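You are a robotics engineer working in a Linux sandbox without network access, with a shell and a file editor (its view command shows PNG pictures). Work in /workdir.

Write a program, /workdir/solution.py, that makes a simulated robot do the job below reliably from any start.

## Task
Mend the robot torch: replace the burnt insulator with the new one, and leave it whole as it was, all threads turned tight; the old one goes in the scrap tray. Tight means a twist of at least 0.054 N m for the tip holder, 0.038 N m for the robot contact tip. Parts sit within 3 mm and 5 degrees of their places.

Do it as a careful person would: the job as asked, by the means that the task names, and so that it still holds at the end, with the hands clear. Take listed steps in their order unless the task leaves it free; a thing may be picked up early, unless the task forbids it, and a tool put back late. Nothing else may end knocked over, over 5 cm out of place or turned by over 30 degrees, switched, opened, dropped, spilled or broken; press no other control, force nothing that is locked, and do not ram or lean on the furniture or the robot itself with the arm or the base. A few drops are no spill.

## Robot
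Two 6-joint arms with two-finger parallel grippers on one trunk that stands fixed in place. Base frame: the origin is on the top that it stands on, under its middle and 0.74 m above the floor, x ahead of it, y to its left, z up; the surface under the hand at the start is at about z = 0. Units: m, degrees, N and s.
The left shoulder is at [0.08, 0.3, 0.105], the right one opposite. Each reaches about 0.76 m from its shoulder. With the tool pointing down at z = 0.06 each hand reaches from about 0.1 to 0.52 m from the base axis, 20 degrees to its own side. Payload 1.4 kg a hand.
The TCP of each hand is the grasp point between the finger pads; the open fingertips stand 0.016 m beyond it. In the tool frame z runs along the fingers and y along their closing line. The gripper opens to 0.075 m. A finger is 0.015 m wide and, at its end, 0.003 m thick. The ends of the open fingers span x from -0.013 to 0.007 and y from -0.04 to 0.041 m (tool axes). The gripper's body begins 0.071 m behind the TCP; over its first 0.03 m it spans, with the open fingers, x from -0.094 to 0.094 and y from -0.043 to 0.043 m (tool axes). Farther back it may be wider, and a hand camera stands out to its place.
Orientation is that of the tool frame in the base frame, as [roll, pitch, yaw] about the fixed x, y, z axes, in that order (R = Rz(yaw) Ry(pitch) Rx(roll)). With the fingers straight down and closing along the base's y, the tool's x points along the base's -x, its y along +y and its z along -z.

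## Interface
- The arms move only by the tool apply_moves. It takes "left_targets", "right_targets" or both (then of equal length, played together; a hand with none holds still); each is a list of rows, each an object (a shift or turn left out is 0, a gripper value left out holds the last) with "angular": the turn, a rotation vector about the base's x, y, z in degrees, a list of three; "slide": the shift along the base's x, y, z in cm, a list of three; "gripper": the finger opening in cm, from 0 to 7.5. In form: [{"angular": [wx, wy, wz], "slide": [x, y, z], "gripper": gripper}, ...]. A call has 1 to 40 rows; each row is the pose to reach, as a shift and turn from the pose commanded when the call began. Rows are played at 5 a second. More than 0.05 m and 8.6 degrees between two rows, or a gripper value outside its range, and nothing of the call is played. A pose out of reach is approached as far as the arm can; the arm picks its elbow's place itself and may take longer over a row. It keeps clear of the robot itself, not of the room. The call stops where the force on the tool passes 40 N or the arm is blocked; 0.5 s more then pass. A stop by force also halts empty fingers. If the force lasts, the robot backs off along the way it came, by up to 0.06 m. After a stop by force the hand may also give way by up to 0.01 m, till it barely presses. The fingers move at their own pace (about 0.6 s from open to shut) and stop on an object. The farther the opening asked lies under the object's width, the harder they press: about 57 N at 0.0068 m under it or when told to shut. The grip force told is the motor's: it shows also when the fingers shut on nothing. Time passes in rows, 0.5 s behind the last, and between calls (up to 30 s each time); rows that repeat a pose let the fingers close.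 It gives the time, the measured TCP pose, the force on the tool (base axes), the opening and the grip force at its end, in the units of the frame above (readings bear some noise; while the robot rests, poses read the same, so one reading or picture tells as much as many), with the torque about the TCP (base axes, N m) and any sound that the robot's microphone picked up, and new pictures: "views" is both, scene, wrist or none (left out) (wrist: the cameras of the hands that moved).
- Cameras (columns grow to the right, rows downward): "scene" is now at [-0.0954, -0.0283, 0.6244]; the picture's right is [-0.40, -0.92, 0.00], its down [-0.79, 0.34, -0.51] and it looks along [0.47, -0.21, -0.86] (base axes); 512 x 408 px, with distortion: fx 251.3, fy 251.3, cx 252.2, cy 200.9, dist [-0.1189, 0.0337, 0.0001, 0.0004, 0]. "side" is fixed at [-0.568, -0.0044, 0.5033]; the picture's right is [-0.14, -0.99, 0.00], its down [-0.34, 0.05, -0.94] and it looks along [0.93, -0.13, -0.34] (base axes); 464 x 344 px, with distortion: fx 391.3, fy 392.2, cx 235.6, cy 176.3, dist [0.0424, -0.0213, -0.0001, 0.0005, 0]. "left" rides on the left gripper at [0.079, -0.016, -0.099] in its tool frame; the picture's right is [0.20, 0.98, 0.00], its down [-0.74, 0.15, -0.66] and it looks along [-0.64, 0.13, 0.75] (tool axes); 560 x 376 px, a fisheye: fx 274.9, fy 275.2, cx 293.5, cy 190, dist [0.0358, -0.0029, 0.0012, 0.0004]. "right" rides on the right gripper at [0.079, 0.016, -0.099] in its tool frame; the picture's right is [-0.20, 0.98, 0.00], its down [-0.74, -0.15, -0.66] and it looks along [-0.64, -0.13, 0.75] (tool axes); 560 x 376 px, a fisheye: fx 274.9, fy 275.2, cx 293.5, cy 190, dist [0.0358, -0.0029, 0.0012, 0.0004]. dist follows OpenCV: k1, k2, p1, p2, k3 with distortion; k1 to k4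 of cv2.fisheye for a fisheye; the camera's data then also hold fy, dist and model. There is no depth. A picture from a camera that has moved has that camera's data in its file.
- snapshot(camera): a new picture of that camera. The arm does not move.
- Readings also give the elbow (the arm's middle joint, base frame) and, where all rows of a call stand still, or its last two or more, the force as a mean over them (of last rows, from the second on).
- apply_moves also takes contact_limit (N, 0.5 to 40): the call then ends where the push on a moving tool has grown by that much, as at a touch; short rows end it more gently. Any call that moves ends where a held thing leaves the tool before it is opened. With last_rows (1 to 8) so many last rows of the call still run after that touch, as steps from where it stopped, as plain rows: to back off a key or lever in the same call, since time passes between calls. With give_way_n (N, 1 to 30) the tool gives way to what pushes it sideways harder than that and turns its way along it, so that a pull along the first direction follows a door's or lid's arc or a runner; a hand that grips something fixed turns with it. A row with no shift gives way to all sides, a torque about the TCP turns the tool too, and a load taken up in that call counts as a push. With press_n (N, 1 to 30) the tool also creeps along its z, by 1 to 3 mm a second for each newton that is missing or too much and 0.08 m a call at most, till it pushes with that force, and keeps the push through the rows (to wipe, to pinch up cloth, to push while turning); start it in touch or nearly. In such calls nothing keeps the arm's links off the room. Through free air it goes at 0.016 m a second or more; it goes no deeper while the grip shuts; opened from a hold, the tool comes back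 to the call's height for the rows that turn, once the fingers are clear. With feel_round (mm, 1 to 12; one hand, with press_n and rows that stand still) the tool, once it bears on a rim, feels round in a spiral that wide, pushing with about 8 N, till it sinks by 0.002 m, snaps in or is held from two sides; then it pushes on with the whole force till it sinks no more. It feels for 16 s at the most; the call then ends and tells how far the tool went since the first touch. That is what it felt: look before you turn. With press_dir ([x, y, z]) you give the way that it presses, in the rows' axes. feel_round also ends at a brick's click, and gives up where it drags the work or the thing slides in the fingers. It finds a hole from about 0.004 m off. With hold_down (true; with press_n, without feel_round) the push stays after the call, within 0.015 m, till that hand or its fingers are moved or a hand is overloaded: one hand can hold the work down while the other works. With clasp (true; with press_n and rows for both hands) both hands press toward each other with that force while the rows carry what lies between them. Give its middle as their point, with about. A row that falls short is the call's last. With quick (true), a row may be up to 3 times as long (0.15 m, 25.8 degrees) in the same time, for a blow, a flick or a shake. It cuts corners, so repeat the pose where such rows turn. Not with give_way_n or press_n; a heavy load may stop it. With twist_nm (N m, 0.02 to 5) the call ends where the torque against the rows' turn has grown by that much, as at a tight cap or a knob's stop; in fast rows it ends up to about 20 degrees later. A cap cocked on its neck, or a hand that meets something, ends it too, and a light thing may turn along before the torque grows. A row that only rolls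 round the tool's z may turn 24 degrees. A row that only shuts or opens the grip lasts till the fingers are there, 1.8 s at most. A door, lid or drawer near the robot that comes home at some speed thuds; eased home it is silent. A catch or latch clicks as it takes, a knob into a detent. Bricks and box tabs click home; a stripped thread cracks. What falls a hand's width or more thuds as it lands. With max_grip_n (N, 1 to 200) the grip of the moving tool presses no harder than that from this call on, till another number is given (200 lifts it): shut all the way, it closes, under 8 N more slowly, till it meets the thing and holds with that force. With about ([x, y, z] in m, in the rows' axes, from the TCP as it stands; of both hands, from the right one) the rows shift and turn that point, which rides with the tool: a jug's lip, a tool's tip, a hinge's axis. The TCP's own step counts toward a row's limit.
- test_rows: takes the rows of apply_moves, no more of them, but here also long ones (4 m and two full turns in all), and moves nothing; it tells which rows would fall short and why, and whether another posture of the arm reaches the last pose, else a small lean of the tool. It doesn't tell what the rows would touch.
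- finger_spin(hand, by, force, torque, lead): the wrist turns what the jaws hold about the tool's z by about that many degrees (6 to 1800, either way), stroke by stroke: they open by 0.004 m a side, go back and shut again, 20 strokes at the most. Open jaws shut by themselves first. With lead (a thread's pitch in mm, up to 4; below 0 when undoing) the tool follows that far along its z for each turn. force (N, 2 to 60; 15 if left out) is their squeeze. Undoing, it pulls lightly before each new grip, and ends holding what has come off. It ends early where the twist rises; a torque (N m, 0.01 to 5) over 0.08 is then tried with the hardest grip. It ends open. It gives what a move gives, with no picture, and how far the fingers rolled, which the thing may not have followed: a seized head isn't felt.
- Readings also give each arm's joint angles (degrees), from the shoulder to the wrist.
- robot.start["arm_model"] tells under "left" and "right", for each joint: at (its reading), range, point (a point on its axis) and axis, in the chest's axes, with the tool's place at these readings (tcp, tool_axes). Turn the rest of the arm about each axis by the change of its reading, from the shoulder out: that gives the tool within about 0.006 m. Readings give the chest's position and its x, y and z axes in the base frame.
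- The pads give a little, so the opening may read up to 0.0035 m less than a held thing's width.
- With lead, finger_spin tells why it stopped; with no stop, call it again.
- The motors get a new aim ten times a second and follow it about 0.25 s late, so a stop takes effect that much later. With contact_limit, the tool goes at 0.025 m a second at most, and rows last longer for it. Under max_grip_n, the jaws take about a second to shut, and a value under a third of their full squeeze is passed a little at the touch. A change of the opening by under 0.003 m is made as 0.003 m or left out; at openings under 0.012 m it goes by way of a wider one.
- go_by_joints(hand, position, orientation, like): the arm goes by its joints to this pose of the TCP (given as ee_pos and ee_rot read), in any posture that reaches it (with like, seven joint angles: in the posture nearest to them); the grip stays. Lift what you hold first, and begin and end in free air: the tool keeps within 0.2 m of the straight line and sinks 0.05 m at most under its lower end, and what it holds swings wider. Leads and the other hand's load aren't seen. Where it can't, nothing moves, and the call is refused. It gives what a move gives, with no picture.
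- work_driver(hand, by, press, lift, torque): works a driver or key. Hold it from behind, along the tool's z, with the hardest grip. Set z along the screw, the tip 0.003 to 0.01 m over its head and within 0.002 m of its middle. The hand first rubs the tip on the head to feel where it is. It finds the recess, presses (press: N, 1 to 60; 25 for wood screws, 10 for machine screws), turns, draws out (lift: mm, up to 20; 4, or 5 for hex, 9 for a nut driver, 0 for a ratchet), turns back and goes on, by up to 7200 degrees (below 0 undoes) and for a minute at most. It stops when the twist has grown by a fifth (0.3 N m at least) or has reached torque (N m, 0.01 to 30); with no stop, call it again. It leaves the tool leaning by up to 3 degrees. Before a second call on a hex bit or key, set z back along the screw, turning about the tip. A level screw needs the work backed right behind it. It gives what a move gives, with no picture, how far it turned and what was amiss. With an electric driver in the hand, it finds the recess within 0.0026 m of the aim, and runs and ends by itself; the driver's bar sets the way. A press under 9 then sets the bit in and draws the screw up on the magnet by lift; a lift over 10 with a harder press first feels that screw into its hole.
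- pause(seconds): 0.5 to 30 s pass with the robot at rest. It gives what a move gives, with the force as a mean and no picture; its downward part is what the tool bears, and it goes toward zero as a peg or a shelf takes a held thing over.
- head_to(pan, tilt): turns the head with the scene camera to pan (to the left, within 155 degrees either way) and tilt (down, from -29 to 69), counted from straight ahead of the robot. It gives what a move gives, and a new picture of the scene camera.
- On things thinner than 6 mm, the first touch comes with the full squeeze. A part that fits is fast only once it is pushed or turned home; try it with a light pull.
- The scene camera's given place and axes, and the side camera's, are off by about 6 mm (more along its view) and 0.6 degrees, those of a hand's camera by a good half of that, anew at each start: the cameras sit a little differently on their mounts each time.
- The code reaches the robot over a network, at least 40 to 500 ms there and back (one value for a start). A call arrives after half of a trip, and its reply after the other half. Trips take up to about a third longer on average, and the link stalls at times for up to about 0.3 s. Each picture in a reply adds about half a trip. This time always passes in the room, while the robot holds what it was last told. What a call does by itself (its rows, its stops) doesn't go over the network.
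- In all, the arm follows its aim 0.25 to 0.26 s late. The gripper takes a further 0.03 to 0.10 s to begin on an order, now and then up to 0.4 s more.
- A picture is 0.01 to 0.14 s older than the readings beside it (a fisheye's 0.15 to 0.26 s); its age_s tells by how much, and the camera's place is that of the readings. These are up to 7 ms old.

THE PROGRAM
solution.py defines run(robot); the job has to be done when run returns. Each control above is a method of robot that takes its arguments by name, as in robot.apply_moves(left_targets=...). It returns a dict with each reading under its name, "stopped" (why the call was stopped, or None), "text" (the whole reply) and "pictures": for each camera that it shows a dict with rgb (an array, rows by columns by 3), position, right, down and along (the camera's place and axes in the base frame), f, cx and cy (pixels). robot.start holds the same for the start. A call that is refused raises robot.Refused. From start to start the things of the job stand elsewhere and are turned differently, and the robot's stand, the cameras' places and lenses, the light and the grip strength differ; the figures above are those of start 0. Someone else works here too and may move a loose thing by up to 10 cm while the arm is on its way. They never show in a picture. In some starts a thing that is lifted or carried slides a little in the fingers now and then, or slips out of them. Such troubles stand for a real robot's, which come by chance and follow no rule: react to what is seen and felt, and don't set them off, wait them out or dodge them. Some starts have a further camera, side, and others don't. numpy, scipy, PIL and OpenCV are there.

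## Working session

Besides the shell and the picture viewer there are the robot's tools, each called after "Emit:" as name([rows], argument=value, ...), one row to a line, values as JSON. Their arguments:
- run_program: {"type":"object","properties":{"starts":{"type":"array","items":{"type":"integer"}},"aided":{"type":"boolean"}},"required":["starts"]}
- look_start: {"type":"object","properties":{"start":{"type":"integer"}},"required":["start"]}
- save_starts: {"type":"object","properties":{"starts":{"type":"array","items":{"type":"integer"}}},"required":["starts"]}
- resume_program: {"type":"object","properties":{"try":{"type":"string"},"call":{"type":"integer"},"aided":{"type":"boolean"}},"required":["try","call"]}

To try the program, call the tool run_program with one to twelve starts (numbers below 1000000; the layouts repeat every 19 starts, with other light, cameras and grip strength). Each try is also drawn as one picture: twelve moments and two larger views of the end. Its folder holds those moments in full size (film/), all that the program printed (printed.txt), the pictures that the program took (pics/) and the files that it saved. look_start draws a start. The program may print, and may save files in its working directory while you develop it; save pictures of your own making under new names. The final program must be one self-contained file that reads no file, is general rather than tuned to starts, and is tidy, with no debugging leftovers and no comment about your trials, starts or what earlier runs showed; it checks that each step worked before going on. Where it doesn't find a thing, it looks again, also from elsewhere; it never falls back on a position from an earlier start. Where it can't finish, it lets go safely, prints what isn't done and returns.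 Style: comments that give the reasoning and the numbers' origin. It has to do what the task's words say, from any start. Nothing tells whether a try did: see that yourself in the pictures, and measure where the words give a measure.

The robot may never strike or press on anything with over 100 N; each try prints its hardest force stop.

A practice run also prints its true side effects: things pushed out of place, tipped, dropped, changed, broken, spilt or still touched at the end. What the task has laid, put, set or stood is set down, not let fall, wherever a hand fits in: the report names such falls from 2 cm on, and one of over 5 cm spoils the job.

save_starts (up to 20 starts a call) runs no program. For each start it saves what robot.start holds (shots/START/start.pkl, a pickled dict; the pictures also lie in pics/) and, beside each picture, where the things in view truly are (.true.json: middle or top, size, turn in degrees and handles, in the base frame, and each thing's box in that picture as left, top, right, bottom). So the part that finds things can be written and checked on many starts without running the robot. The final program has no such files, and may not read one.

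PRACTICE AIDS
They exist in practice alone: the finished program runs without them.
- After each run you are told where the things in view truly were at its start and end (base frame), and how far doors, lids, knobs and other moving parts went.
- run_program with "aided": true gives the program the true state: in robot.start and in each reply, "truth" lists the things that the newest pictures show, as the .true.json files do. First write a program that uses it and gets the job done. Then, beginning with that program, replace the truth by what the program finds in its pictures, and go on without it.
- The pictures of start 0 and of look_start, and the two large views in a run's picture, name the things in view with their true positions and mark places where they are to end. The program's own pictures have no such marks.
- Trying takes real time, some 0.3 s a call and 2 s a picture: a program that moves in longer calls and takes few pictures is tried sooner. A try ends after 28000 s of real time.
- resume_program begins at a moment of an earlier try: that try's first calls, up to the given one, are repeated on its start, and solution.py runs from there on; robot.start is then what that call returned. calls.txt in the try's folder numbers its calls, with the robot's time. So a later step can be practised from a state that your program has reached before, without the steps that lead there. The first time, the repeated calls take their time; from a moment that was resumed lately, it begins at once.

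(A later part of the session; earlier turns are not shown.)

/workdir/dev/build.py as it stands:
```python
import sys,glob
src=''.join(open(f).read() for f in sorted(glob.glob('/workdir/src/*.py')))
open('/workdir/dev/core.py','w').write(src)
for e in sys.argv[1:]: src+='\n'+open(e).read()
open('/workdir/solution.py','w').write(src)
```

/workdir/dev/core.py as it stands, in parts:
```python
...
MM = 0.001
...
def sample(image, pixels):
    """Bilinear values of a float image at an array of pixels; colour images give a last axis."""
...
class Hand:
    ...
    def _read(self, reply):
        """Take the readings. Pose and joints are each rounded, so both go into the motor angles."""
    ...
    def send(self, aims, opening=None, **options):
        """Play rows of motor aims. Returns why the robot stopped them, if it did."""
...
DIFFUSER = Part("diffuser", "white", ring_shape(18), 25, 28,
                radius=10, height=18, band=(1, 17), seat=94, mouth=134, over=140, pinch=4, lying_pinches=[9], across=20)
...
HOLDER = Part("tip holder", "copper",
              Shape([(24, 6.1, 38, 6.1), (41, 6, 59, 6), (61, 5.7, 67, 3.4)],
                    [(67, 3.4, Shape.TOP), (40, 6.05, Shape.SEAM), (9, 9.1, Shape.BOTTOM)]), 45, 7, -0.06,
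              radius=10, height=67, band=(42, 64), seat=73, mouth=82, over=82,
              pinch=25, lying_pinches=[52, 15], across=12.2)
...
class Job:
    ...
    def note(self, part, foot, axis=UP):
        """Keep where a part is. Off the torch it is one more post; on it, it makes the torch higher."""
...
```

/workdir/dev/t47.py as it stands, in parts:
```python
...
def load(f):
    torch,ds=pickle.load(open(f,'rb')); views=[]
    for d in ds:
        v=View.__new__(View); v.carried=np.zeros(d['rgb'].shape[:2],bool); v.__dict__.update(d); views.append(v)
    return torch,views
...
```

```bash
cd /workdir && cp runs/042_start352336/2.ck runs/042_start352336/3.ck && cat > dev/e9.py <<'E'
DEV.update(resume='042_start352336',first=3,last=5)
_sh=Job.shift
def _lost_shift(j,part,leave):
    if 'done' not in DEV:
        DEV['done']=1
        h=j.hand; h.snapped=False; h._read(j.robot.start); h.aim=h.motor+h.sag; j.robot.n=116
        j.hold=None; j.note(DIFFUSER,np.array([276,-54.4,0])*MM); j.note(HOLDER,np.array([276,-54.4,9])*MM); j.screwed=False
    return _sh(j,part,leave)
Job.shift=_lost_shift
DEV['last']=99
E
python3 dev/build.py dev/x.py dev/e9.py
```

```text
(no output)
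```

Emit:
resume_program(try="041_start352336", call=116)

```text
start 352336: the program ran to its end; ended at 1146 s after 350 calls; force stops 0; side effects: none; picture: runs/044_start352336/film.png
truly, at the start (base frame, m): new insulator middle [0.179, -0.199, 0.006], turned -111.0 degrees; long gas nozzle middle [0.299, -0.182, 0.095], turned -45.0 degrees; scrap top [0.372, -0.351, 0.004], turned -22.0 degrees; scrap tray middle [0.372, -0.351, 0.013], turned -22.0 degrees; magnifying glass middle [0.204, 0.43, 0.009], turned -20.0 degrees; parts block middle [0.179, 0.026, 0.009], turned -72.0 degrees; leaflet middle [0.558, -0.009, 0.133], turned -56.0 degrees
truly, at the end (base frame, m): new insulator middle [0.299, -0.182, 0.076], turned 160.0 degrees; robot contact tip middle [0.299, -0.182, 0.123], turned -78.0 degrees; long gas nozzle middle [0.299, -0.182, 0.095], turned -46.0 degrees; burnt insulator middle [0.368, -0.348, 0.01], turned -36.0 degrees; scrap top [0.372, -0.351, 0.004], turned -22.0 degrees; magnifying glass middle [0.204, 0.43, 0.009], turned -20.0 degrees; scrap tray middle [0.372, -0.351, 0.013], turned -22.0 degrees; parts block middle [0.179, 0.026, 0.009], turned -72.0 degrees; leaflet middle [0.558, -0.009, 0.133], turned -56.0 degrees
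Trying again: the tip holder is not standing.
Trying again: there is no clear way for the hand.
Trying again: there is no clear way for the hand.
Trying again: the tip holder is not standing.
Trying again: the arm fell short of its pose.
Trying again: the fingers met something on their way to the diffuser.
Trying again: the diffuser is not standing.
Trying again: the diffuser needs a better hold.
The torch is mended.
```

```bash
cd /workdir; cut -c1-190 runs/044_start352336/log.txt | head -120
```

```text
3 unscrew the tip holder (call 42, real 0s)
  [120|277s] inspect tip holder at [276.  -54.4  62. ] -> foot [302.07 -12.87   9.21] axis [-0.34 -0.94 -0.06] share 0.87
  [124|288s] inspect diffuser at [276.  -54.4   9. ] -> foot [346.73  34.09   0.  ] axis [0. 0. 1.] share 0.00
  [130|299s] grip tip holder w=17.9 lean 1.4 tilt 90 yaw 19 at [303.33 -12.37   8.24]
  [132|301s] hold tip holder d=[-0.16 -0.35 -0.46] a=[ 0.01 -2.4 ] s=0.78
  [134|311s] hold tip holder d=[-0.27 -0.33 -0.24] a=[ 0.   -2.24] s=0.77
  [136|315s] hold tip holder d=[-0.2  -0.22 -0.32] a=[ 0.   -2.27] s=0.77
  [139|319s] let go at [ 71.15 -90.36  10.  ] r=0.22
>>> Trying again: the tip holder is not standing.
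    ![144] t=336.0 ["the arm would meet the robot's body; short by 0.018 m and 2.0 degrees)"]
  [145|337s] inspect tip holder at [  20.03 -104.35    9.96] -> foot [ 67.23 -90.84   9.21] axis [-0.96 -0.26 -0.06] share 0.70
  [150|362s] inspect diffuser at [276.  -54.4   9. ] -> foot [343.63  42.     0.  ] axis [-0.  0.  1.] share 0.01
>>> Trying again: there is no clear way for the hand.
  [155|384s] inspect tip holder at [  16.21 -104.83    6.04] -> foot [ 66.56 -89.66   9.21] axis [-0.96 -0.28 -0.06] share 0.55
  [163|414s] inspect diffuser at [276.  -54.4   9. ] -> foot [348.38  35.98   0.  ] axis [-0.  0.  1.] share 0.00
>>> Trying again: there is no clear way for the hand.
  [168|436s] inspect tip holder at [  15.76 -104.43    6.04] -> foot [ 66.57 -89.76   9.21] axis [-0.96 -0.28 -0.06] share 0.74
  [173|454s] inspect diffuser at [276.  -54.4   9. ] -> foot [333.5   25.6   20.71] axis [ 0.96 -0.27  0.  ] share -0.13
  [183|475s] grip tip holder w=11.4 lean 1.7 tilt 90 yaw -88 at [ 71.1  -88.79   9.1 ]
  [185|478s] hold tip holder d=[-0.01 -0.19  0.41] a=[-0.   -0.45] s=0.79
  [187|484s] hold tip holder d=[ 0.01 -0.14  0.1 ] a=[-0.01 -0.34] s=0.83
  [189|487s] hold tip holder d=[ 0.17 -0.13 -0.25] a=[-0.   -0.67] s=0.73
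  [192|492s] let go at [ 136.92 -137.96   10.  ] r=0.18
>>> Trying again: the tip holder is not standing.
  [198|508s] inspect tip holder at [  84.16 -132.89    9.87] -> foot [ 133.91 -138.41    9.21] axis [-0.99  0.12 -0.06] share 0.70
  [202|529s] inspect diffuser at [276.  -54.4   9. ] -> foot [342.59  26.09   8.42] axis [-0.  0.  1.] share 0.00
  [212|552s] grip tip holder w=10.7 lean 59.3 tilt 4 yaw 84 at [ 134.45 -139.04    9.44]
  [214|554s] hold tip holder d=[0.21 0.13 0.5 ] a=[ 0.39 -1.21] s=0.87
    ![215] t=556.5 ["the arm would meet the robot's body; short by 0.006 m and 3.0 degrees)"]
>>> Trying again: the arm fell short of its pose.
  [218|568s] hold tip holder d=[-0.05  0.04  0.94] a=[0.33 0.  ] s=0.84
  [220|572s] hold tip holder d=[-0.1  -0.01  1.06] a=[0.27 0.38] s=0.87
  [222|575s] let go at [199.19 -88.     0.  ] r=0.25
4 put the burnt insulator in the tray (call 224, real 394s)
  [228|588s] grip burnt insulator w=18.7 lean 6.3 tilt 0 yaw -0 at [ 304.44 -189.39   70.  ]
  [231|592s] hold burnt insulator d=[-0.29  0.06  0.45] a=[-0.85 -1.46] s=0.60 | wide d=[-2.37 -0.35  2.63] a=[-0.52 -5.69] s=0.76
  [235|601s] hold burnt insulator d=[-0.08  0.06  0.28] a=[-0.15 -1.46] s=0.69 | wide d=[-2.06 -0.26  2.11] a=[-0.39 -6.1 ] s=0.82
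  [237|605s] hold burnt insulator d=[-0.37  0.04  0.54] a=[-0.84 -0.6 ] s=0.73
  [239|608s] let go at [ 373.16 -358.      4.  ] r=0.30
5 fit the new insulator (call 241, real 439s)
  [245|628s] inspect new insulator at [ 183.75 -206.83    6.  ] -> foot [ 183.83 -205.72    0.  ] axis [-0. -0.  1.] share 0.75
  [249|642s] grip new insulator w=19.0 lean 5.9 tilt 0 yaw 60 at [ 184.51 -205.26    0.72]
  [251|645s] hold new insulator d=[-0.8   0.03  1.21] a=[-1.12 -1.27] s=0.78
  [253|650s] hold new insulator d=[-0.25  0.07  0.7 ] a=[-0.73 -1.47] s=0.73
  [259|660s] hold new insulator d=[-0.49  0.05  0.96] a=[-1.67 -0.17] s=0.71 | wide d=[-2.13 -0.33  2.57] a=[-0.36 -4.82] s=0.78
  [265|669s] let go at [ 305.04 -189.52   70.16] r=0.26
  [265|669s] pecks 2: (1.3 0.2 6.0) (0.4 -0.2 0.9) dz=0.2
  [267|672s] seat new insulator dz=0.5 share 0.65
6 screw in the tip holder (call 267, real 510s)
  [271|680s] inspect tip holder at [199.65 -88.69  53.  ] -> foot [197.77 -89.34   0.  ] axis [-0. -0.  1.] share 0.66
  [275|696s] grip tip holder w=11.2 lean 6.4 tilt 0 yaw 0 at [197.58 -88.39   0.42]
  [277|699s] hold tip holder d=[-0.63 -0.12  0.48] a=[-0.13 -1.08] s=0.79
  [279|703s] hold tip holder d=[-0.63 -0.1   0.57] a=[-0.29 -0.88] s=0.85
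  [286|714s] let go at [ 305.24 -189.47   77.21] r=0.26
  [286|714s] pecks 1: (0.7 -0.4 0.8) dz=0.2
  [288|717s] seat tip holder dz=4.0 share 0.74
    ![316] t=837.6 ['e grew by the amount asked; the commanded pose is now the measured one']
  [325|853s] twist True lags [0.1 0.1 1.6 1.3 2.  1.7 2.3 0.2]
  [328|858s] seat tip holder dz=0.6 share 0.77
7 tighten the contact tip (call 328, real 790s)
  [334|870s] twist True lags [0.5 0.3 0.5 0.1 0.  0.1 1.2 0.1]
8 fit the diffuser (call 335, real 805s)
  [339|881s] inspect diffuser at [276.  -54.4   9. ] -> foot [344.93  30.5   12.89] axis [0. 0. 1.] share 0.00
  [345|897s] inspect diffuser at [ 347.82 -184.21    9.5 ] -> foot [ 467.65 -144.55   24.17] axis [ 0.28 -0.96  0.  ] share 0.16
  [347|904s] seat diffuser dz=3.7 share 0.00
  [352|916s] inspect diffuser at [130.9  -64.99   9.5 ] -> foot [128.5  -70.01  10.  ] axis [0.15 0.99 0.  ] share 0.57
  [358|933s] inspect diffuser at [123.31 -61.7    9.5 ] -> foot [128.75 -69.88  10.  ] axis [0.14 0.99 0.  ] share 0.50
  [363|945s] inspect diffuser at [125.02 -62.78   9.5 ] -> foot [130.41 -52.91  10.  ] axis [-0.14 -0.99  0.  ] share 0.61
    ![366] t=950.9 ["the arm would meet the robot's body; short by 0.003 m and 0.0 degrees)"]
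>>> Trying again: the fingers met something on their way to the diffuser.
  [371|961s] inspect diffuser at [130.97 -59.32  11.02] -> foot [129.04 -70.72  10.  ] axis [0.13 0.99 0.  ] share 0.61
  [375|969s] grip diffuser w=18.9 lean -0.1 tilt 90 yaw 6 at [128.73 -70.76   9.53]
  [377|972s] hold diffuser d=[-0.13 -0.18  0.12] a=[-0.    1.38] s=0.83
  [379|977s] hold diffuser d=[-0.12 -0.2  -0.46] a=[ 0.   -0.59] s=0.75
  [381|981s] hold diffuser d=[-0.29  0.03 -0.23] a=[ 0.   -0.41] s=0.58 | wide d=[-1.65 -0.01  2.11] a=[0.   0.74] s=0.66
  [384|986s] let go at [249.87 -63.09  10.  ] r=0.30
>>> Trying again: the diffuser is not standing.
  [390|996s] inspect diffuser at [258.29 -66.28  10.  ] -> foot [266.72 -69.11  10.  ] axis [-0.91  0.41  0.  ] share 0.68
  [394|1006s] grip diffuser w=18.9 lean 39.9 tilt 20 yaw -76 at [247.41 -62.97  10.01]
  [396|1009s] hold diffuser d=[ 0.35 -0.15 -0.7 ] a=[ 0.32 -0.4 ] s=0.83
  [398|1017s] hold diffuser d=[ 0.15 -0.11  0.26] a=[-0.78  2.66] s=0.63 | wide d=[ 0.11 -0.14  0.24] a=[-0.76  3.75] s=0.67
  [400|1021s] hold diffuser d=[-0.02 -0.08 -0.51] a=[ 0.25 -0.42] s=0.71 | wide d=[-0.21 -0.08 -0.64] a=[0.08 1.42] s=0.75
  [402|1024s] let go at [353.87 -25.55   0.  ] r=0.40
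>>> Trying again: the diffuser needs a better hold.
  [408|1038s] inspect diffuser at [354.99 -24.73   9.  ] -> foot [351.49 -27.63   0.  ] axis [-0. -0.  1.] share 0.85
  [413|1046s] grip diffuser w=19.2 lean 6.1 tilt 0 yaw 15 at [351.46 -27.6    0.14]
  [415|1049s] hold diffuser d=[-0.18 -0.14 -0.78] a=[ 0.22 -2.57] s=0.75
  [417|1055s] hold diffuser d=[-0.32 -0.17 -0.33] a=[-0.15 -2.16] s=0.82
  [425|1068s] let go at [ 305.94 -189.45   93.45] r=0.26
  [425|1068s] pecks 1: (0.8 0.2 0.9) dz=-0.5
  [427|1071s] seat diffuser dz=1.0 share 0.51
9 push on the nozzle (call 427, real 1059s)
  [431|1080s] inspect nozzle at [ 427.18 -125.     44.  ] -> foot [ 425.27 -125.64    0.  ] axis [ 0. -0.  1.] share 0.97
  [439|1094s] grip nozzle w=26.0 lean 9.7 tilt 0 yaw 45 at [ 425.27 -125.58   -0.12]
  [441|1096s] hold nozzle d=[-0.27 -0.09 -1.31] a=[ 0.34 -0.66] s=0.89
  [443|1102s] hold nozzle d=[-0.14 -0.15 -1.36] a=[ 0.26 -0.91] s=0.88
  [453|1121s] let go at [ 304.78 -189.22   52.82] r=0.26
  [453|1121s] pecks 1: (-0.3 0.1 -0.3) dz=4.8
  [457|1129s] grip nozzle w=25.8 lean -5.0 tilt 0 yaw -0 at [ 304.32 -189.18   52.82]
    ![459] t=1133.6 ['heard: snap']
  [462|1138s] let go at [ 306.14 -188.33   45.31] r=0.26
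  [464|1141s] seat nozzle dz=0.5 share 0.90
>>> The torch is mended.
end real 1169s cpu 74s mem 183MB
```

View /workdir/runs/044_start352336/film.png

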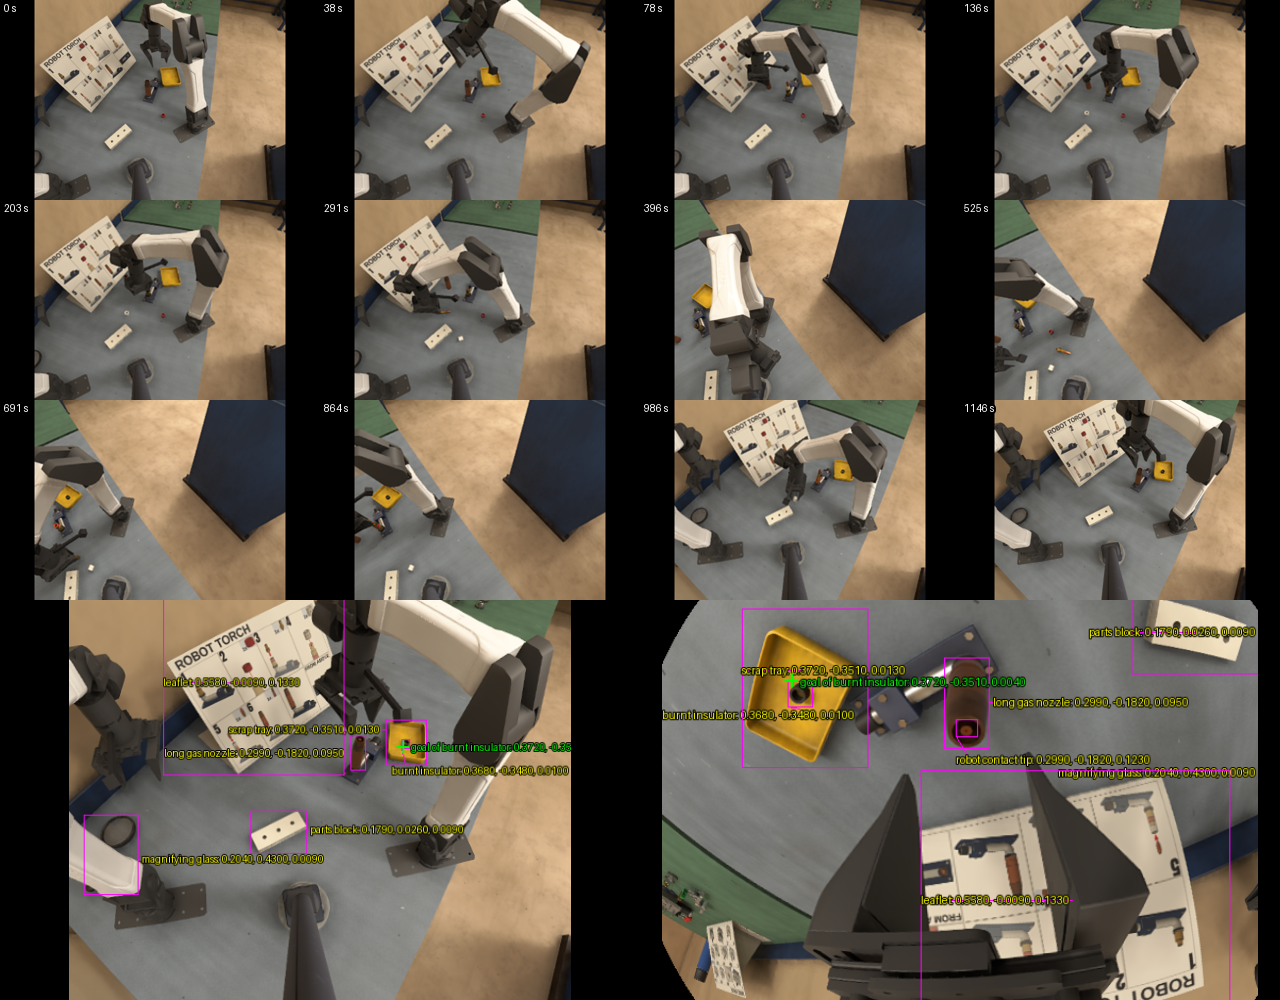

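```bash
cd /workdir && python3 dev/build.py dev/x.py && python3 - <<'E'
import random,glob
used={int(f.split('start')[1]) for f in glob.glob('runs/*start*')}|{int(f.split('/')[1]) for f in glob.glob('shots/*') if f.split('/')[1].isdigit()}
random.seed(20261227)
s=[n for n in random.sample(range(100000,1000000),60) if n not in used]
print(s[:12],[n%19 for n in s[:12]]); print(s[12:24],[n%19 for n in s[12:24]]); print(s[24:36],[n%19 for n in s[24:36]]); print(s[36:48])
E
cat dev/sum.sh
```

```text
[936279, 954941, 839493, 230528, 172479, 708159, 485360, 225360, 986153, 958378, 334339, 921530] [16, 1, 16, 1, 16, 10, 5, 1, 15, 18, 15, 11]
[393290, 530826, 364089, 198635, 793158, 346797, 786095, 424487, 519386, 339162, 745223, 666012] [9, 4, 11, 9, 3, 9, 8, 8, 2, 12, 5, 5]
[505401, 952388, 907223, 217946, 373215, 795889, 307027, 532938, 449567, 907065, 574153, 580910] [1, 13, 11, 16, 17, 17, 6, 7, 8, 5, 11, 4]
[277001, 168667, 609009, 633986, 201540, 607156, 960685, 467516, 649834, 119664, 844450, 351594]
for d in runs/$1_*; do echo "${d#runs/}: $(grep -E 'seat ' $d/log.txt | sed -E 's/.*seat ([a-z]{3})[a-z ]* dz=([-0-9.]+) share ([0-9.]+).*/\1 \2/' | tr '\n' ' ') | $(grep twist $d/log.txt | sed -E 's/.*twist (True|False) lags.*/\1/' | tr '\n' ' ') | pecks $(grep pecks $d/log.txt | sed -E 's/.*pecks ([0-9]+).*/\1/' | tr '\n' ' ')"; done
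```

Emit:
run_program(starts=[936279,954941,839493,230528,172479,708159,485360,225360,986153,958378,334339,921530])

```text
start 936279: the program ran to its end; ended at 609 s after 282 calls; force stops 0; side effects: none; picture: runs/045_start936279/film.png
truly, at the start (base frame, m): new insulator middle [0.452, 0.442, 0.006], turned 53.0 degrees; long gas nozzle middle [0.384, 0.267, 0.095], turned -135.0 degrees; scrap top [0.135, 0.113, 0.004], turned -167.0 degrees; leaflet middle [0.669, 0.098, 0.133], turned -133.0 degrees; scrap tray middle [0.135, 0.113, 0.013], turned -167.0 degrees; parts block middle [0.578, 0.379, 0.009], turned -109.0 degrees
truly, at the end (base frame, m): new insulator middle [0.383, 0.267, 0.076], turned 27.0 degrees; robot contact tip middle [0.384, 0.267, 0.123], turned 43.0 degrees; long gas nozzle middle [0.384, 0.267, 0.095], turned -141.0 degrees; burnt insulator middle [0.133, 0.113, 0.01], turned 142.0 degrees; scrap top [0.135, 0.113, 0.004], turned -167.0 degrees; parts block middle [0.578, 0.379, 0.009], turned -109.0 degrees; leaflet middle [0.669, 0.098, 0.133], turned -133.0 degrees; scrap tray middle [0.135, 0.113, 0.013], turned -167.0 degrees
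The torch is mended.

start 954941: the program ran to its end; ended at 738 s after 300 calls; force stops 0; side effects: none; picture: runs/045_start954941/film.png
truly, at the start (base frame, m): new insulator middle [0.298, 0.248, 0.006], turned 111.0 degrees; robot contact tip middle [0.384, 0.267, 0.123], turned -135.0 degrees; long gas nozzle middle [0.384, 0.267, 0.095], turned -135.0 degrees; scrap top [0.215, 0.157, 0.004], turned -137.0 degrees; scrap tray middle [0.215, 0.157, 0.013], turned -137.0 degrees; leaflet middle [0.654, 0.124, 0.133], turned -155.0 degrees
truly, at the end (base frame, m): new insulator middle [0.384, 0.266, 0.076], turned 12.0 degrees; robot contact tip middle [0.384, 0.267, 0.123], turned 101.0 degrees; long gas nozzle middle [0.384, 0.266, 0.095], turned -139.0 degrees; burnt insulator middle [0.218, 0.154, 0.01], turned -169.0 degrees; scrap top [0.215, 0.157, 0.004], turned -137.0 degrees; scrap tray middle [0.215, 0.157, 0.013], turned -137.0 degrees; parts block middle [0.585, 0.391, 0.009], turned -101.0 degrees; leaflet middle [0.654, 0.124, 0.133], turned -155.0 degrees
The torch is mended.

start 839493: the program ran to its end; ended at 615 s after 275 calls; force stops 0; side effects: none; picture: runs/045_start839493/film.png
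truly, at the start (base frame, m): new insulator middle [0.452, 0.442, 0.006], turned 53.0 degrees; robot contact tip middle [0.384, 0.267, 0.123], turned -135.0 degrees; long gas nozzle middle [0.384, 0.267, 0.095], turned -135.0 degrees; scrap top [0.135, 0.113, 0.004], turned -167.0 degrees; leaflet middle [0.669, 0.098, 0.133], turned -133.0 degrees; scrap tray middle [0.135, 0.113, 0.013], turned -167.0 degrees; parts block middle [0.578, 0.379, 0.009], turned -109.0 degrees
truly, at the end (base frame, m): new insulator middle [0.384, 0.267, 0.076], turned 28.0 degrees; robot contact tip middle [0.384, 0.267, 0.123], turned 46.0 degrees; long gas nozzle middle [0.384, 0.266, 0.095], turned -138.0 degrees; burnt insulator middle [0.134, 0.114, 0.01], turned 158.0 degrees; scrap top [0.135, 0.113, 0.004], turned -167.0 degrees; parts block middle [0.578, 0.379, 0.009], turned -109.0 degrees; leaflet middle [0.669, 0.098, 0.133], turned -133.0 degrees; scrap tray middle [0.135, 0.113, 0.013], turned -167.0 degrees
The torch is mended.

start 230528: the program ran to its end; ended at 615 s after 280 calls; force stops 0; side effects: none; picture: runs/045_start230528/film.png
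truly, at the start (base frame, m): new insulator middle [0.298, 0.248, 0.006], turned 111.0 degrees; long gas nozzle middle [0.384, 0.267, 0.095], turned -135.0 degrees; scrap top [0.215, 0.157, 0.004], turned -137.0 degrees; scrap tray middle [0.215, 0.157, 0.013], turned -137.0 degrees; leaflet middle [0.654, 0.124, 0.133], turned -155.0 degrees
truly, at the end (base frame, m): robot contact tip middle [0.384, 0.267, 0.123], turned 39.0 degrees; long gas nozzle middle [0.385, 0.267, 0.095], turned -141.0 degrees; burnt insulator middle [0.219, 0.155, 0.01], turned -173.0 degrees; scrap top [0.215, 0.157, 0.004], turned -137.0 degrees; scrap tray middle [0.215, 0.157, 0.013], turned -137.0 degrees; parts block middle [0.585, 0.391, 0.009], turned -101.0 degrees; leaflet middle [0.654, 0.124, 0.133], turned -155.0 degrees
The torch is mended.

start 172479: the program ran to its end; ended at 631 s after 294 calls; force stops 0; side effects: none; picture: runs/045_start172479/film.png
truly, at the start (base frame, m): new insulator middle [0.452, 0.442, 0.006], turned 53.0 degrees; robot contact tip middle [0.384, 0.267, 0.123], turned -135.0 degrees; long gas nozzle middle [0.384, 0.267, 0.095], turned -135.0 degrees; scrap top [0.135, 0.113, 0.004], turned -167.0 degrees; scrap tray middle [0.135, 0.113, 0.013], turned -167.0 degrees; leaflet middle [0.669, 0.098, 0.133], turned -133.0 degrees; parts block middle [0.578, 0.379, 0.009], turned -109.0 degrees
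truly, at the end (base frame, m): new insulator middle [0.384, 0.266, 0.076], turned 27.0 degrees; robot contact tip middle [0.384, 0.267, 0.123], turned 41.0 degrees; long gas nozzle middle [0.384, 0.266, 0.098], turned -138.0 degrees; burnt insulator middle [0.135, 0.114, 0.01], turned 113.0 degrees; scrap top [0.135, 0.113, 0.004], turned -167.0 degrees; parts block middle [0.578, 0.379, 0.009], turned -109.0 degrees; leaflet middle [0.669, 0.098, 0.133], turned -133.0 degrees; scrap tray middle [0.135, 0.113, 0.013], turned -167.0 degrees
The torch is mended.

start 708159: the program ran to its end; ended at 842 s after 366 calls; force stops 0; side effects: none; picture: runs/045_start708159/film.png
truly, at the start (base frame, m): new insulator middle [0.267, -0.253, 0.006], turned -152.0 degrees; robot contact tip middle [0.334, -0.217, 0.123], turned -45.0 degrees; long gas nozzle middle [0.334, -0.217, 0.095], turned -45.0 degrees; scrap top [0.54, -0.396, 0.004], turned -30.0 degrees; magnifying glass middle [0.239, 0.395, 0.009], turned -20.0 degrees; scrap tray middle [0.54, -0.396, 0.013], turned -30.0 degrees; leaflet middle [0.621, -0.15, 0.133], turned -33.0 degrees; parts block middle [0.143, -0.082, 0.009], turned -32.0 degrees
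truly, at the end (base frame, m): new insulator middle [0.335, -0.217, 0.076], turned 166.0 degrees; robot contact tip middle [0.334, -0.217, 0.123], turned 132.0 degrees; long gas nozzle middle [0.334, -0.217, 0.095], turned -45.0 degrees; burnt insulator middle [0.531, -0.388, 0.01], turned -42.0 degrees; scrap top [0.54, -0.396, 0.004], turned -30.0 degrees; magnifying glass middle [0.239, 0.395, 0.009], turned -20.0 degrees; parts block middle [0.143, -0.082, 0.009], turned -32.0 degrees; leaflet middle [0.621, -0.15, 0.133], turned -33.0 degrees; scrap tray middle [0.54, -0.396, 0.013], turned -30.0 degrees
Trying again: the diffuser left the fingers.
Trying again: the diffuser is not standing.
Trying again: the diffuser needs a better hold.
The torch is mended.

start 485360: the program ran to its end; ended at 638 s after 302 calls; force stops 0; side effects: none; picture: runs/045_start485360/film.png
truly, at the start (base frame, m): new insulator middle [0.293, 0.084, 0.006], turned -115.0 degrees; robot contact tip middle [0.313, 0.196, 0.123], turned -135.0 degrees; long gas nozzle middle [0.313, 0.196, 0.095], turned -135.0 degrees; scrap top [0.206, 0.021, 0.004], turned -126.0 degrees; parts block middle [0.515, 0.363, 0.009], turned -168.0 degrees; leaflet middle [0.569, 0.032, 0.133], turned -146.0 degrees; scrap tray middle [0.206, 0.021, 0.013], turned -126.0 degrees
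truly, at the end (base frame, m): new insulator middle [0.313, 0.196, 0.076], turned -139.0 degrees; robot contact tip middle [0.313, 0.196, 0.123], turned 46.0 degrees; long gas nozzle middle [0.313, 0.196, 0.095], turned -133.0 degrees; burnt insulator middle [0.208, 0.02, 0.01], turned -144.0 degrees; scrap top [0.206, 0.021, 0.004], turned -126.0 degrees; scrap tray middle [0.206, 0.021, 0.013], turned -126.0 degrees; leaflet middle [0.569, 0.032, 0.133], turned -146.0 degrees; parts block middle [0.515, 0.363, 0.009], turned -168.0 degrees
The torch is mended.

start 225360: the program ran to its end; ended at 631 s after 281 calls; force stops 0; side effects: none; picture: runs/045_start225360/film.png
truly, at the start (base frame, m): new insulator middle [0.298, 0.248, 0.006], turned 111.0 degrees; robot contact tip middle [0.384, 0.267, 0.123], turned -135.0 degrees; long gas nozzle middle [0.384, 0.267, 0.095], turned -135.0 degrees; scrap top [0.215, 0.157, 0.004], turned -137.0 degrees; scrap tray middle [0.215, 0.157, 0.013], turned -137.0 degrees; leaflet middle [0.654, 0.124, 0.133], turned -155.0 degrees
truly, at the end (base frame, m): new insulator middle [0.384, 0.267, 0.076], turned 14.0 degrees; robot contact tip middle [0.384, 0.267, 0.123], turned 129.0 degrees; long gas nozzle middle [0.384, 0.267, 0.095], turned -135.0 degrees; burnt insulator middle [0.219, 0.155, 0.01], turned -165.0 degrees; scrap top [0.215, 0.157, 0.004], turned -137.0 degrees; scrap tray middle [0.215, 0.157, 0.013], turned -137.0 degrees; parts block middle [0.585, 0.391, 0.009], turned -101.0 degrees; leaflet middle [0.654, 0.124, 0.133], turned -155.0 degrees
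The torch is mended.

start 986153: the program ran to its end; ended at 664 s after 284 calls; force stops 0; side effects: none; picture: runs/045_start986153/film.png
truly, at the start (base frame, m): new insulator middle [0.186, -0.187, 0.006], turned -27.0 degrees; robot contact tip middle [0.299, -0.182, 0.123], turned -45.0 degrees; long gas nozzle middle [0.299, -0.182, 0.095], turned -45.0 degrees; scrap top [0.371, -0.414, 0.004], turned -50.0 degrees; scrap tray middle [0.371, -0.414, 0.013], turned -50.0 degrees; magnifying glass middle [0.204, 0.43, 0.009], turned -20.0 degrees; leaflet middle [0.514, 0.048, 0.133], turned -36.0 degrees; parts block middle [0.177, -0.032, 0.009], turned -81.0 degrees
truly, at the end (base frame, m): new insulator middle [0.299, -0.182, 0.076], turned -57.0 degrees; robot contact tip middle [0.299, -0.182, 0.123], turned 136.0 degrees; long gas nozzle middle [0.299, -0.182, 0.095], turned -46.0 degrees; burnt insulator middle [0.369, -0.409, 0.01], turned -78.0 degrees; scrap top [0.371, -0.414, 0.004], turned -50.0 degrees; magnifying glass middle [0.204, 0.43, 0.009], turned -20.0 degrees; parts block middle [0.177, -0.032, 0.009], turned -81.0 degrees; scrap tray middle [0.371, -0.414, 0.013], turned -50.0 degrees; leaflet middle [0.514, 0.048, 0.133], turned -36.0 degrees
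Trying again: the new insulator has been moved.
The torch is mended.

start 958378: the program ran to its end; ended at 621 s after 289 calls; force stops 0; side effects: none; picture: runs/045_start958378/film.png
truly, at the start (base frame, m): new insulator middle [0.432, -0.158, 0.006], turned 14.0 degrees; robot contact tip middle [0.334, -0.217, 0.123], turned -45.0 degrees; long gas nozzle middle [0.334, -0.217, 0.095], turned -45.0 degrees; scrap top [0.504, -0.285, 0.004], turned -75.0 degrees; magnifying glass middle [0.239, 0.395, 0.009], turned -20.0 degrees; scrap tray middle [0.504, -0.285, 0.013], turned -75.0 degrees; parts block middle [0.161, -0.128, 0.009], turned -56.0 degrees; leaflet middle [0.708, -0.041, 0.133], turned -44.0 degrees
truly, at the end (base frame, m): new insulator middle [0.334, -0.217, 0.076], turned 55.0 degrees; robot contact tip middle [0.334, -0.217, 0.123], turned 134.0 degrees; long gas nozzle middle [0.335, -0.217, 0.095], turned -45.0 degrees; burnt insulator middle [0.506, -0.284, 0.01], turned -45.0 degrees; scrap top [0.504, -0.285, 0.004], turned -75.0 degrees; magnifying glass middle [0.239, 0.395, 0.009], turned -20.0 degrees; scrap tray middle [0.504, -0.285, 0.013], turned -75.0 degrees; parts block middle [0.161, -0.128, 0.009], turned -56.0 degrees; leaflet middle [0.708, -0.041, 0.133], turned -44.0 degrees
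The torch is mended.

start 334339: the program ran to its end; ended at 665 s after 283 calls; force stops 0; side effects: none; picture: runs/045_start334339/film.png
truly, at the start (base frame, m): new insulator middle [0.186, -0.187, 0.006], turned -27.0 degrees; robot contact tip middle [0.299, -0.182, 0.123], turned -45.0 degrees; long gas nozzle middle [0.299, -0.182, 0.095], turned -45.0 degrees; scrap top [0.371, -0.414, 0.004], turned -50.0 degrees; scrap tray middle [0.371, -0.414, 0.013], turned -50.0 degrees; magnifying glass middle [0.204, 0.43, 0.009], turned -20.0 degrees; leaflet middle [0.514, 0.048, 0.133], turned -36.0 degrees; parts block middle [0.177, -0.032, 0.009], turned -81.0 degrees
truly, at the end (base frame, m): new insulator middle [0.299, -0.182, 0.076], turned -118.0 degrees; robot contact tip middle [0.299, -0.182, 0.123], turned 134.0 degrees; long gas nozzle middle [0.299, -0.182, 0.095], turned -45.0 degrees; burnt insulator middle [0.369, -0.411, 0.01], turned -48.0 degrees; scrap top [0.371, -0.414, 0.004], turned -50.0 degrees; magnifying glass middle [0.204, 0.43, 0.009], turned -20.0 degrees; parts block middle [0.177, -0.032, 0.009], turned -81.0 degrees; scrap tray middle [0.371, -0.414, 0.013], turned -50.0 degrees; leaflet middle [0.514, 0.048, 0.133], turned -36.0 degrees
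The torch is mended.

start 921530: the program ran to its end; ended at 734 s after 312 calls; force stops 0; side effects: none; picture: runs/045_start921530/film.png
truly, at the start (base frame, m): new insulator middle [0.226, -0.145, 0.006], turned -50.0 degrees; long gas nozzle middle [0.299, -0.182, 0.095], turned -45.0 degrees; scrap top [0.424, -0.428, 0.004], turned -16.0 degrees; scrap tray middle [0.424, -0.428, 0.013], turned -16.0 degrees; magnifying glass middle [0.204, 0.43, 0.009], turned -20.0 degrees; parts block middle [0.197, -0.04, 0.009], turned -61.0 degrees; leaflet middle [0.533, 0.031, 0.133], turned -38.0 degrees
truly, at the end (base frame, m): new insulator middle [0.299, -0.182, 0.076], turned -80.0 degrees; robot contact tip middle [0.299, -0.182, 0.123], turned 134.0 degrees; long gas nozzle middle [0.299, -0.181, 0.095], turned -47.0 degrees; burnt insulator middle [0.416, -0.426, 0.01], turned -137.0 degrees; scrap top [0.424, -0.428, 0.004], turned -16.0 degrees; magnifying glass middle [0.204, 0.43, 0.009], turned -20.0 degrees; parts block middle [0.197, -0.04, 0.009], turned -61.0 degrees; leaflet middle [0.533, 0.031, 0.133], turned -38.0 degrees; scrap tray middle [0.424, -0.428, 0.013], turned -16.0 degrees
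The torch is mended.
```

```bash
cd /workdir; bash dev/sum.sh 045; sed -n '/^8 fit/,$p' runs/045_start172479/log.txt | cut -c1-200; sed -n '/^9 push/,$p' runs/045_start839493/log.txt | cut -c1-200; head -3 runs/045_start172479/log.txt
```

```text
045_start172479: new -0.5 tip 3.7 tip 0.1 dif 0.2 noz 3.1  | True True  | pecks 1 3 1 1 1 
045_start225360: new -2.7 tip 4.8 tip -0.0 dif 2.8 noz 0.3  | True True  | pecks 1 1 1 1 1 
045_start230528: new -2.9 tip 3.3 tip -1.1 dif 1.8 noz 0.7  | True True  | pecks 1 1 1 1 1 
045_start334339: new -0.2 tip 3.6 tip -0.0 dif -0.1 noz -0.5  | True True  | pecks 1 1 1 1 1 
045_start485360: new -1.9 tip 3.8 tip 0.3 dif 0.2 noz -0.6  | True True  | pecks 1 1 1 1 1 
045_start708159: new 1.0 tip 3.7 tip 0.1 dif 3.3 dif 0.6 noz -0.1  | True True  | pecks 1 2 1 1 1 
045_start839493: new 0.3 tip 3.6 tip -0.2 dif 0.9 noz 0.2  | True True  | pecks 1 1 1 1 1 
045_start921530: new 0.6 tip 3.7 tip 0.2 dif 18.9 dif -0.2 noz 0.4  | True True  | pecks 1 1 1 1 1 
045_start936279: new -0.2 tip 3.8 tip -0.3 dif 0.2 noz 0.4  | True True  | pecks 1 1 1 1 1 
045_start954941: new -2.8 tip 4.1 tip -0.2 dif -0.7 noz -0.1  | True True  | pecks 1 1 1 1 2 
045_start958378: new 0.7 tip 4.2 tip 0.1 dif 0.2 noz 1.1  | True True  | pecks 1 1 1 1 1 
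045_start986153: new 0.6 tip 4.0 tip 0.2 dif 0.4 noz -0.5  | True True  | pecks 1 1 1 1 1 
8 fit the diffuser (call 238, real 750s)
  [242|536s] inspect diffuser at [370.65 129.68   8.83] -> foot [370.26 128.89   0.  ] axis [-0.  0.  1.] share 0.87
  [246|544s] grip diffuser w=18.7 lean 6.0 tilt 0 yaw -0 at [370.57 129.74  -0.29]
  [248|546s] hold diffuser d=[-0.84  0.02  0.42] a=[-0.19 -1.78] s=0.87
  [250|552s] hold diffuser d=[-0.75  0.02  0.43] a=[ 0.1  -1.36] s=0.79
  [258|565s] let go at [386.83 265.15  94.1 ] r=0.31
  [258|565s] pecks 1: (-1.2 -0.5 0.8) dz=0.1
  [260|567s] seat diffuser dz=0.2 share 0.51
9 push on the nozzle (call 260, real 802s)
  [264|576s] inspect nozzle at [296.53 369.33  44.  ] -> foot [296.19 368.75   0.  ] axis [-0. -0.  1.] share 0.95
  [268|583s] grip nozzle w=26.2 lean 10.1 tilt 0 yaw -0 at [296.48 369.95   0.54]
  [270|586s] hold nozzle d=[ 0.12  0.07 -0.21] a=[-0.14 -0.87] s=0.89
  [272|591s] hold nozzle d=[ 0.19  0.06 -0.3 ] a=[-0.09 -1.01] s=0.81
  [281|607s] let go at [387.56 265.66  53.89] r=0.31
  [281|607s] pecks 1: (-0.6 -0.0 0.1) dz=5.9
  [285|616s] grip nozzle w=26.0 lean -4.6 tilt 0 yaw 0 at [387.1  265.29  53.89]
  [290|625s] let go at [389.69 264.89  47.94] r=0.31
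  [292|627s] seat nozzle dz=3.1 share 0.90
>>> The torch is mended.
end real 885s cpu 13s mem 254MB
9 push on the nozzle (call 240, real 804s)
  [244|557s] inspect nozzle at [365.68 133.01  44.  ] -> foot [365.13 133.54   0.  ] axis [0. 0. 1.] share 0.97
  [250|568s] grip nozzle w=26.2 lean 10.1 tilt 0 yaw -0 at [365.68 133.64   0.17]
  [252|570s] hold nozzle d=[ 0.24  0.01 -0.2 ] a=[ 0.49 -0.78] s=0.83
  [254|575s] hold nozzle d=[ 0.17  0.09 -0.19] a=[ 0.4  -0.94] s=0.85
  [263|592s] let go at [382.87 269.92  54.27] r=0.31
  [263|592s] pecks 1: (-0.5 0.4 0.1) dz=6.3
  [266|599s] grip nozzle w=26.2 lean -4.6 tilt 0 yaw -0 at [382.17 270.34  54.27]
    ![269] t=605.8 ['heard: snap']
  [271|608s] let go at [384.54 269.95  45.62] r=0.31
  [273|610s] seat nozzle dz=0.2 share 0.88
>>> The torch is mended.
end real 890s cpu 14s mem 257MB
0 find the torch (call 0, real 0s)
  [27|42s] offset [ 0.    0.23 -0.58  4.44  0.64  1.92] mount [ 3.78 -2.98 -3.55 -0.28 -0.29 -0.18] torch [387.15 265.77   0.  ] None cloud 132
1 take off the nozzle (call 27, real 78s)
```

View /workdir/runs/045_start172479/film.png

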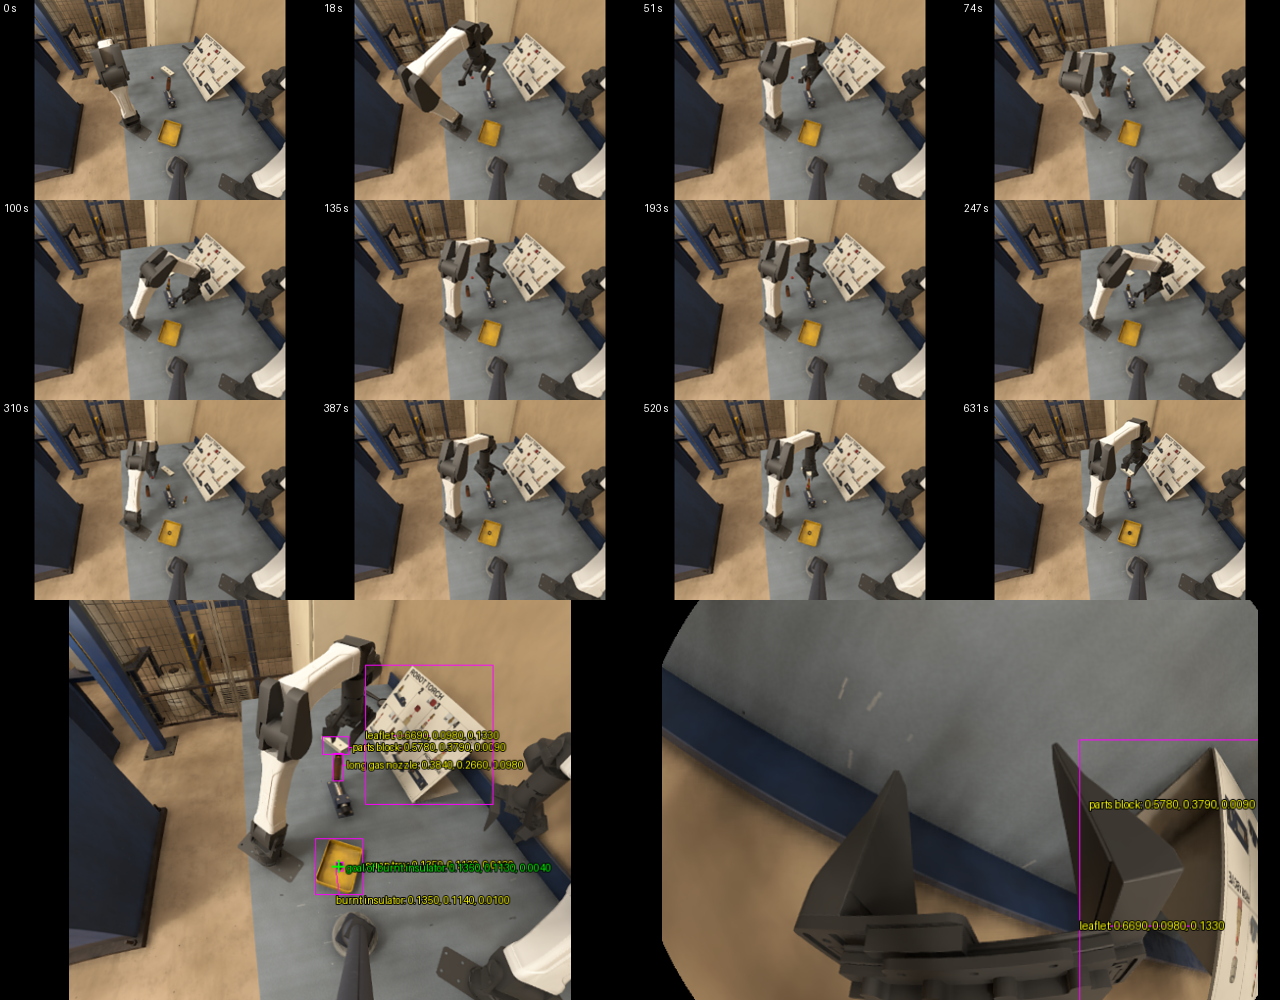

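```bash
cd /workdir && python3 - <<'E'
import glob,re,pickle,numpy as np
rows=[]
for d in sorted(glob.glob('runs/0[2-4]*')):
    try: t=open(d+'/log.txt').read()
    except: continue
    if '9 push on' not in t: continue
    t=t[t.index('9 push on'):]
    seats=re.findall(r'seat nozzle dz=([-0-9.]+)',t)
    if not seats: continue
    lets=re.findall(r'let go at \[\s*\S+\s+\S+\s+([-0-9.]+)',t)
    g=re.findall(r'\[(\d+)\|\d+s\] grip nozzle',t); sn=re.findall(r'!\[(\d+)\].*heard: snap',t); l=re.findall(r'\[(\d+)\|\d+s\] let go',t)
    other=set(re.findall(r"heard: (\w+)",t))
    rows.append((d[5:],seats,lets[-2:],[int(s)-int(g[-1]) for s in sn],int(l[-1])-int(g[-1]),other))
print(len(rows))
for r in rows:
    if not r[3] or len(r[1])>1 or abs(float(r[1][-1]))>1.3 or r[5]-{'snap'}: print(r)
import collections
print(collections.Counter((tuple(r[3]),r[4]) for r in rows))
ok=[r for r in rows if r[3]]
print('seat',np.percentile([float(r[1][-1]) for r in ok],[0,5,50,95,100]),'letgo',np.percentile([float(r[2][-1]) for r in ok],[0,5,50,95,100]))
np.set_printoptions(precision=1,suppress=True,linewidth=150)
for d,a,b in (('045_start172479',284,291),('045_start839493',265,272)):
    for e in pickle.load(open(f'runs/{d}/send.pkl','rb')):
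        if a<=e['n']<=b: print(e['n'],e['p']*1000,e['F'],e['w'],e['stop'])
E
```

```text
91
('024_start4', ['16.7', '0.8'], ['55.04', '47.3'], [2], 5, {'snap'})
('026_start16', ['3.3'], ['55.73', '47.5'], [2], 5, {'snap', 'thud'})
('026_start6', ['1.8'], ['54.08', '47.89'], [4], 5, {'snap', 'thud'})
('029_start1029', ['1.4'], ['54.91', '46.78'], [3], 5, {'snap'})
('029_start12', ['-7.6', '0.3'], ['54.24', '46.'], [3], 5, {'snap', 'thud'})
('029_start16', ['3.0'], ['54.1', '45.87'], [3], 5, {'snap'})
('036_start1', ['6.2', '0.7'], ['55.87', '48.41'], [2], 6, {'snap', 'thud'})
('036_start6', ['0.3'], ['53.98', '46.54'], [3], 5, {'snap', 'thud'})
('039_start88011', ['1.5'], ['80.19', '63.27'], [1], 6, {'snap'})
('045_start172479', ['3.1'], ['53.89', '47.94'], [], 5, set())
Counter({((3,), 5): 41, ((2,), 5): 40, ((4,), 6): 4, ((2,), 6): 2, ((4,), 5): 1, ((1,), 6): 1, ((), 5): 1, ((3,), 6): 1})
seat [-1.2   -0.9    0.2    1.355  3.3  ] letgo [42.58   45.445  46.64   48.2345 63.27  ]
284 [390.1 265.2 105.2] [-1.8  0.7 -0.6] 0.0402 None
285 [390.5 265.  105.2] [-0.7  0.6 -1.2] 0.026 None
286 [390.9 265.1 103.5] [ 4.  -1.  10.1] 0.026 None
287 [390.6 265.  102.4] [ 3.6  0.9 12.1] 0.026 None
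288 [390.7 264.9  99.3] [ 1.2  0.1 11.1] 0.0258 None
289 [391.6 264.8 100.8] [-1.8 -0.7 -0.2] 0.0258 None
290 [391.7 264.7 100.8] [-1.9  0.7  0.2] 0.0408 None
291 [392.5 264.6 121.3] [ 1.1  0.3 -0.3] 0.0408 None
265 [384.5 270.  105.8] [-4.1  0.6 -1.7] 0.0412 None
266 [385.2 270.  106. ] [-1.1 -0.8  0.3] 0.0262 None
267 [385.2 269.8 104.1] [ 0.9 -0.6  7.5] 0.026 None
268 [385.4 269.7 102.8] [ 2.9 -0.8 12.2] 0.026 None
269 [385.3 269.9  97.5] [-1.2 -0.2  9.7] 0.026 None
270 [385.8 269.7  99.1] [-2.7 -0.8 -0.2] 0.0258 None
271 [386.  269.7  99. ] [-2.9  0.7 -0.7] 0.0407 None
272 [388.1 269.5 120.7] [-0.6  0.2 -0.2] 0.0407 None
```

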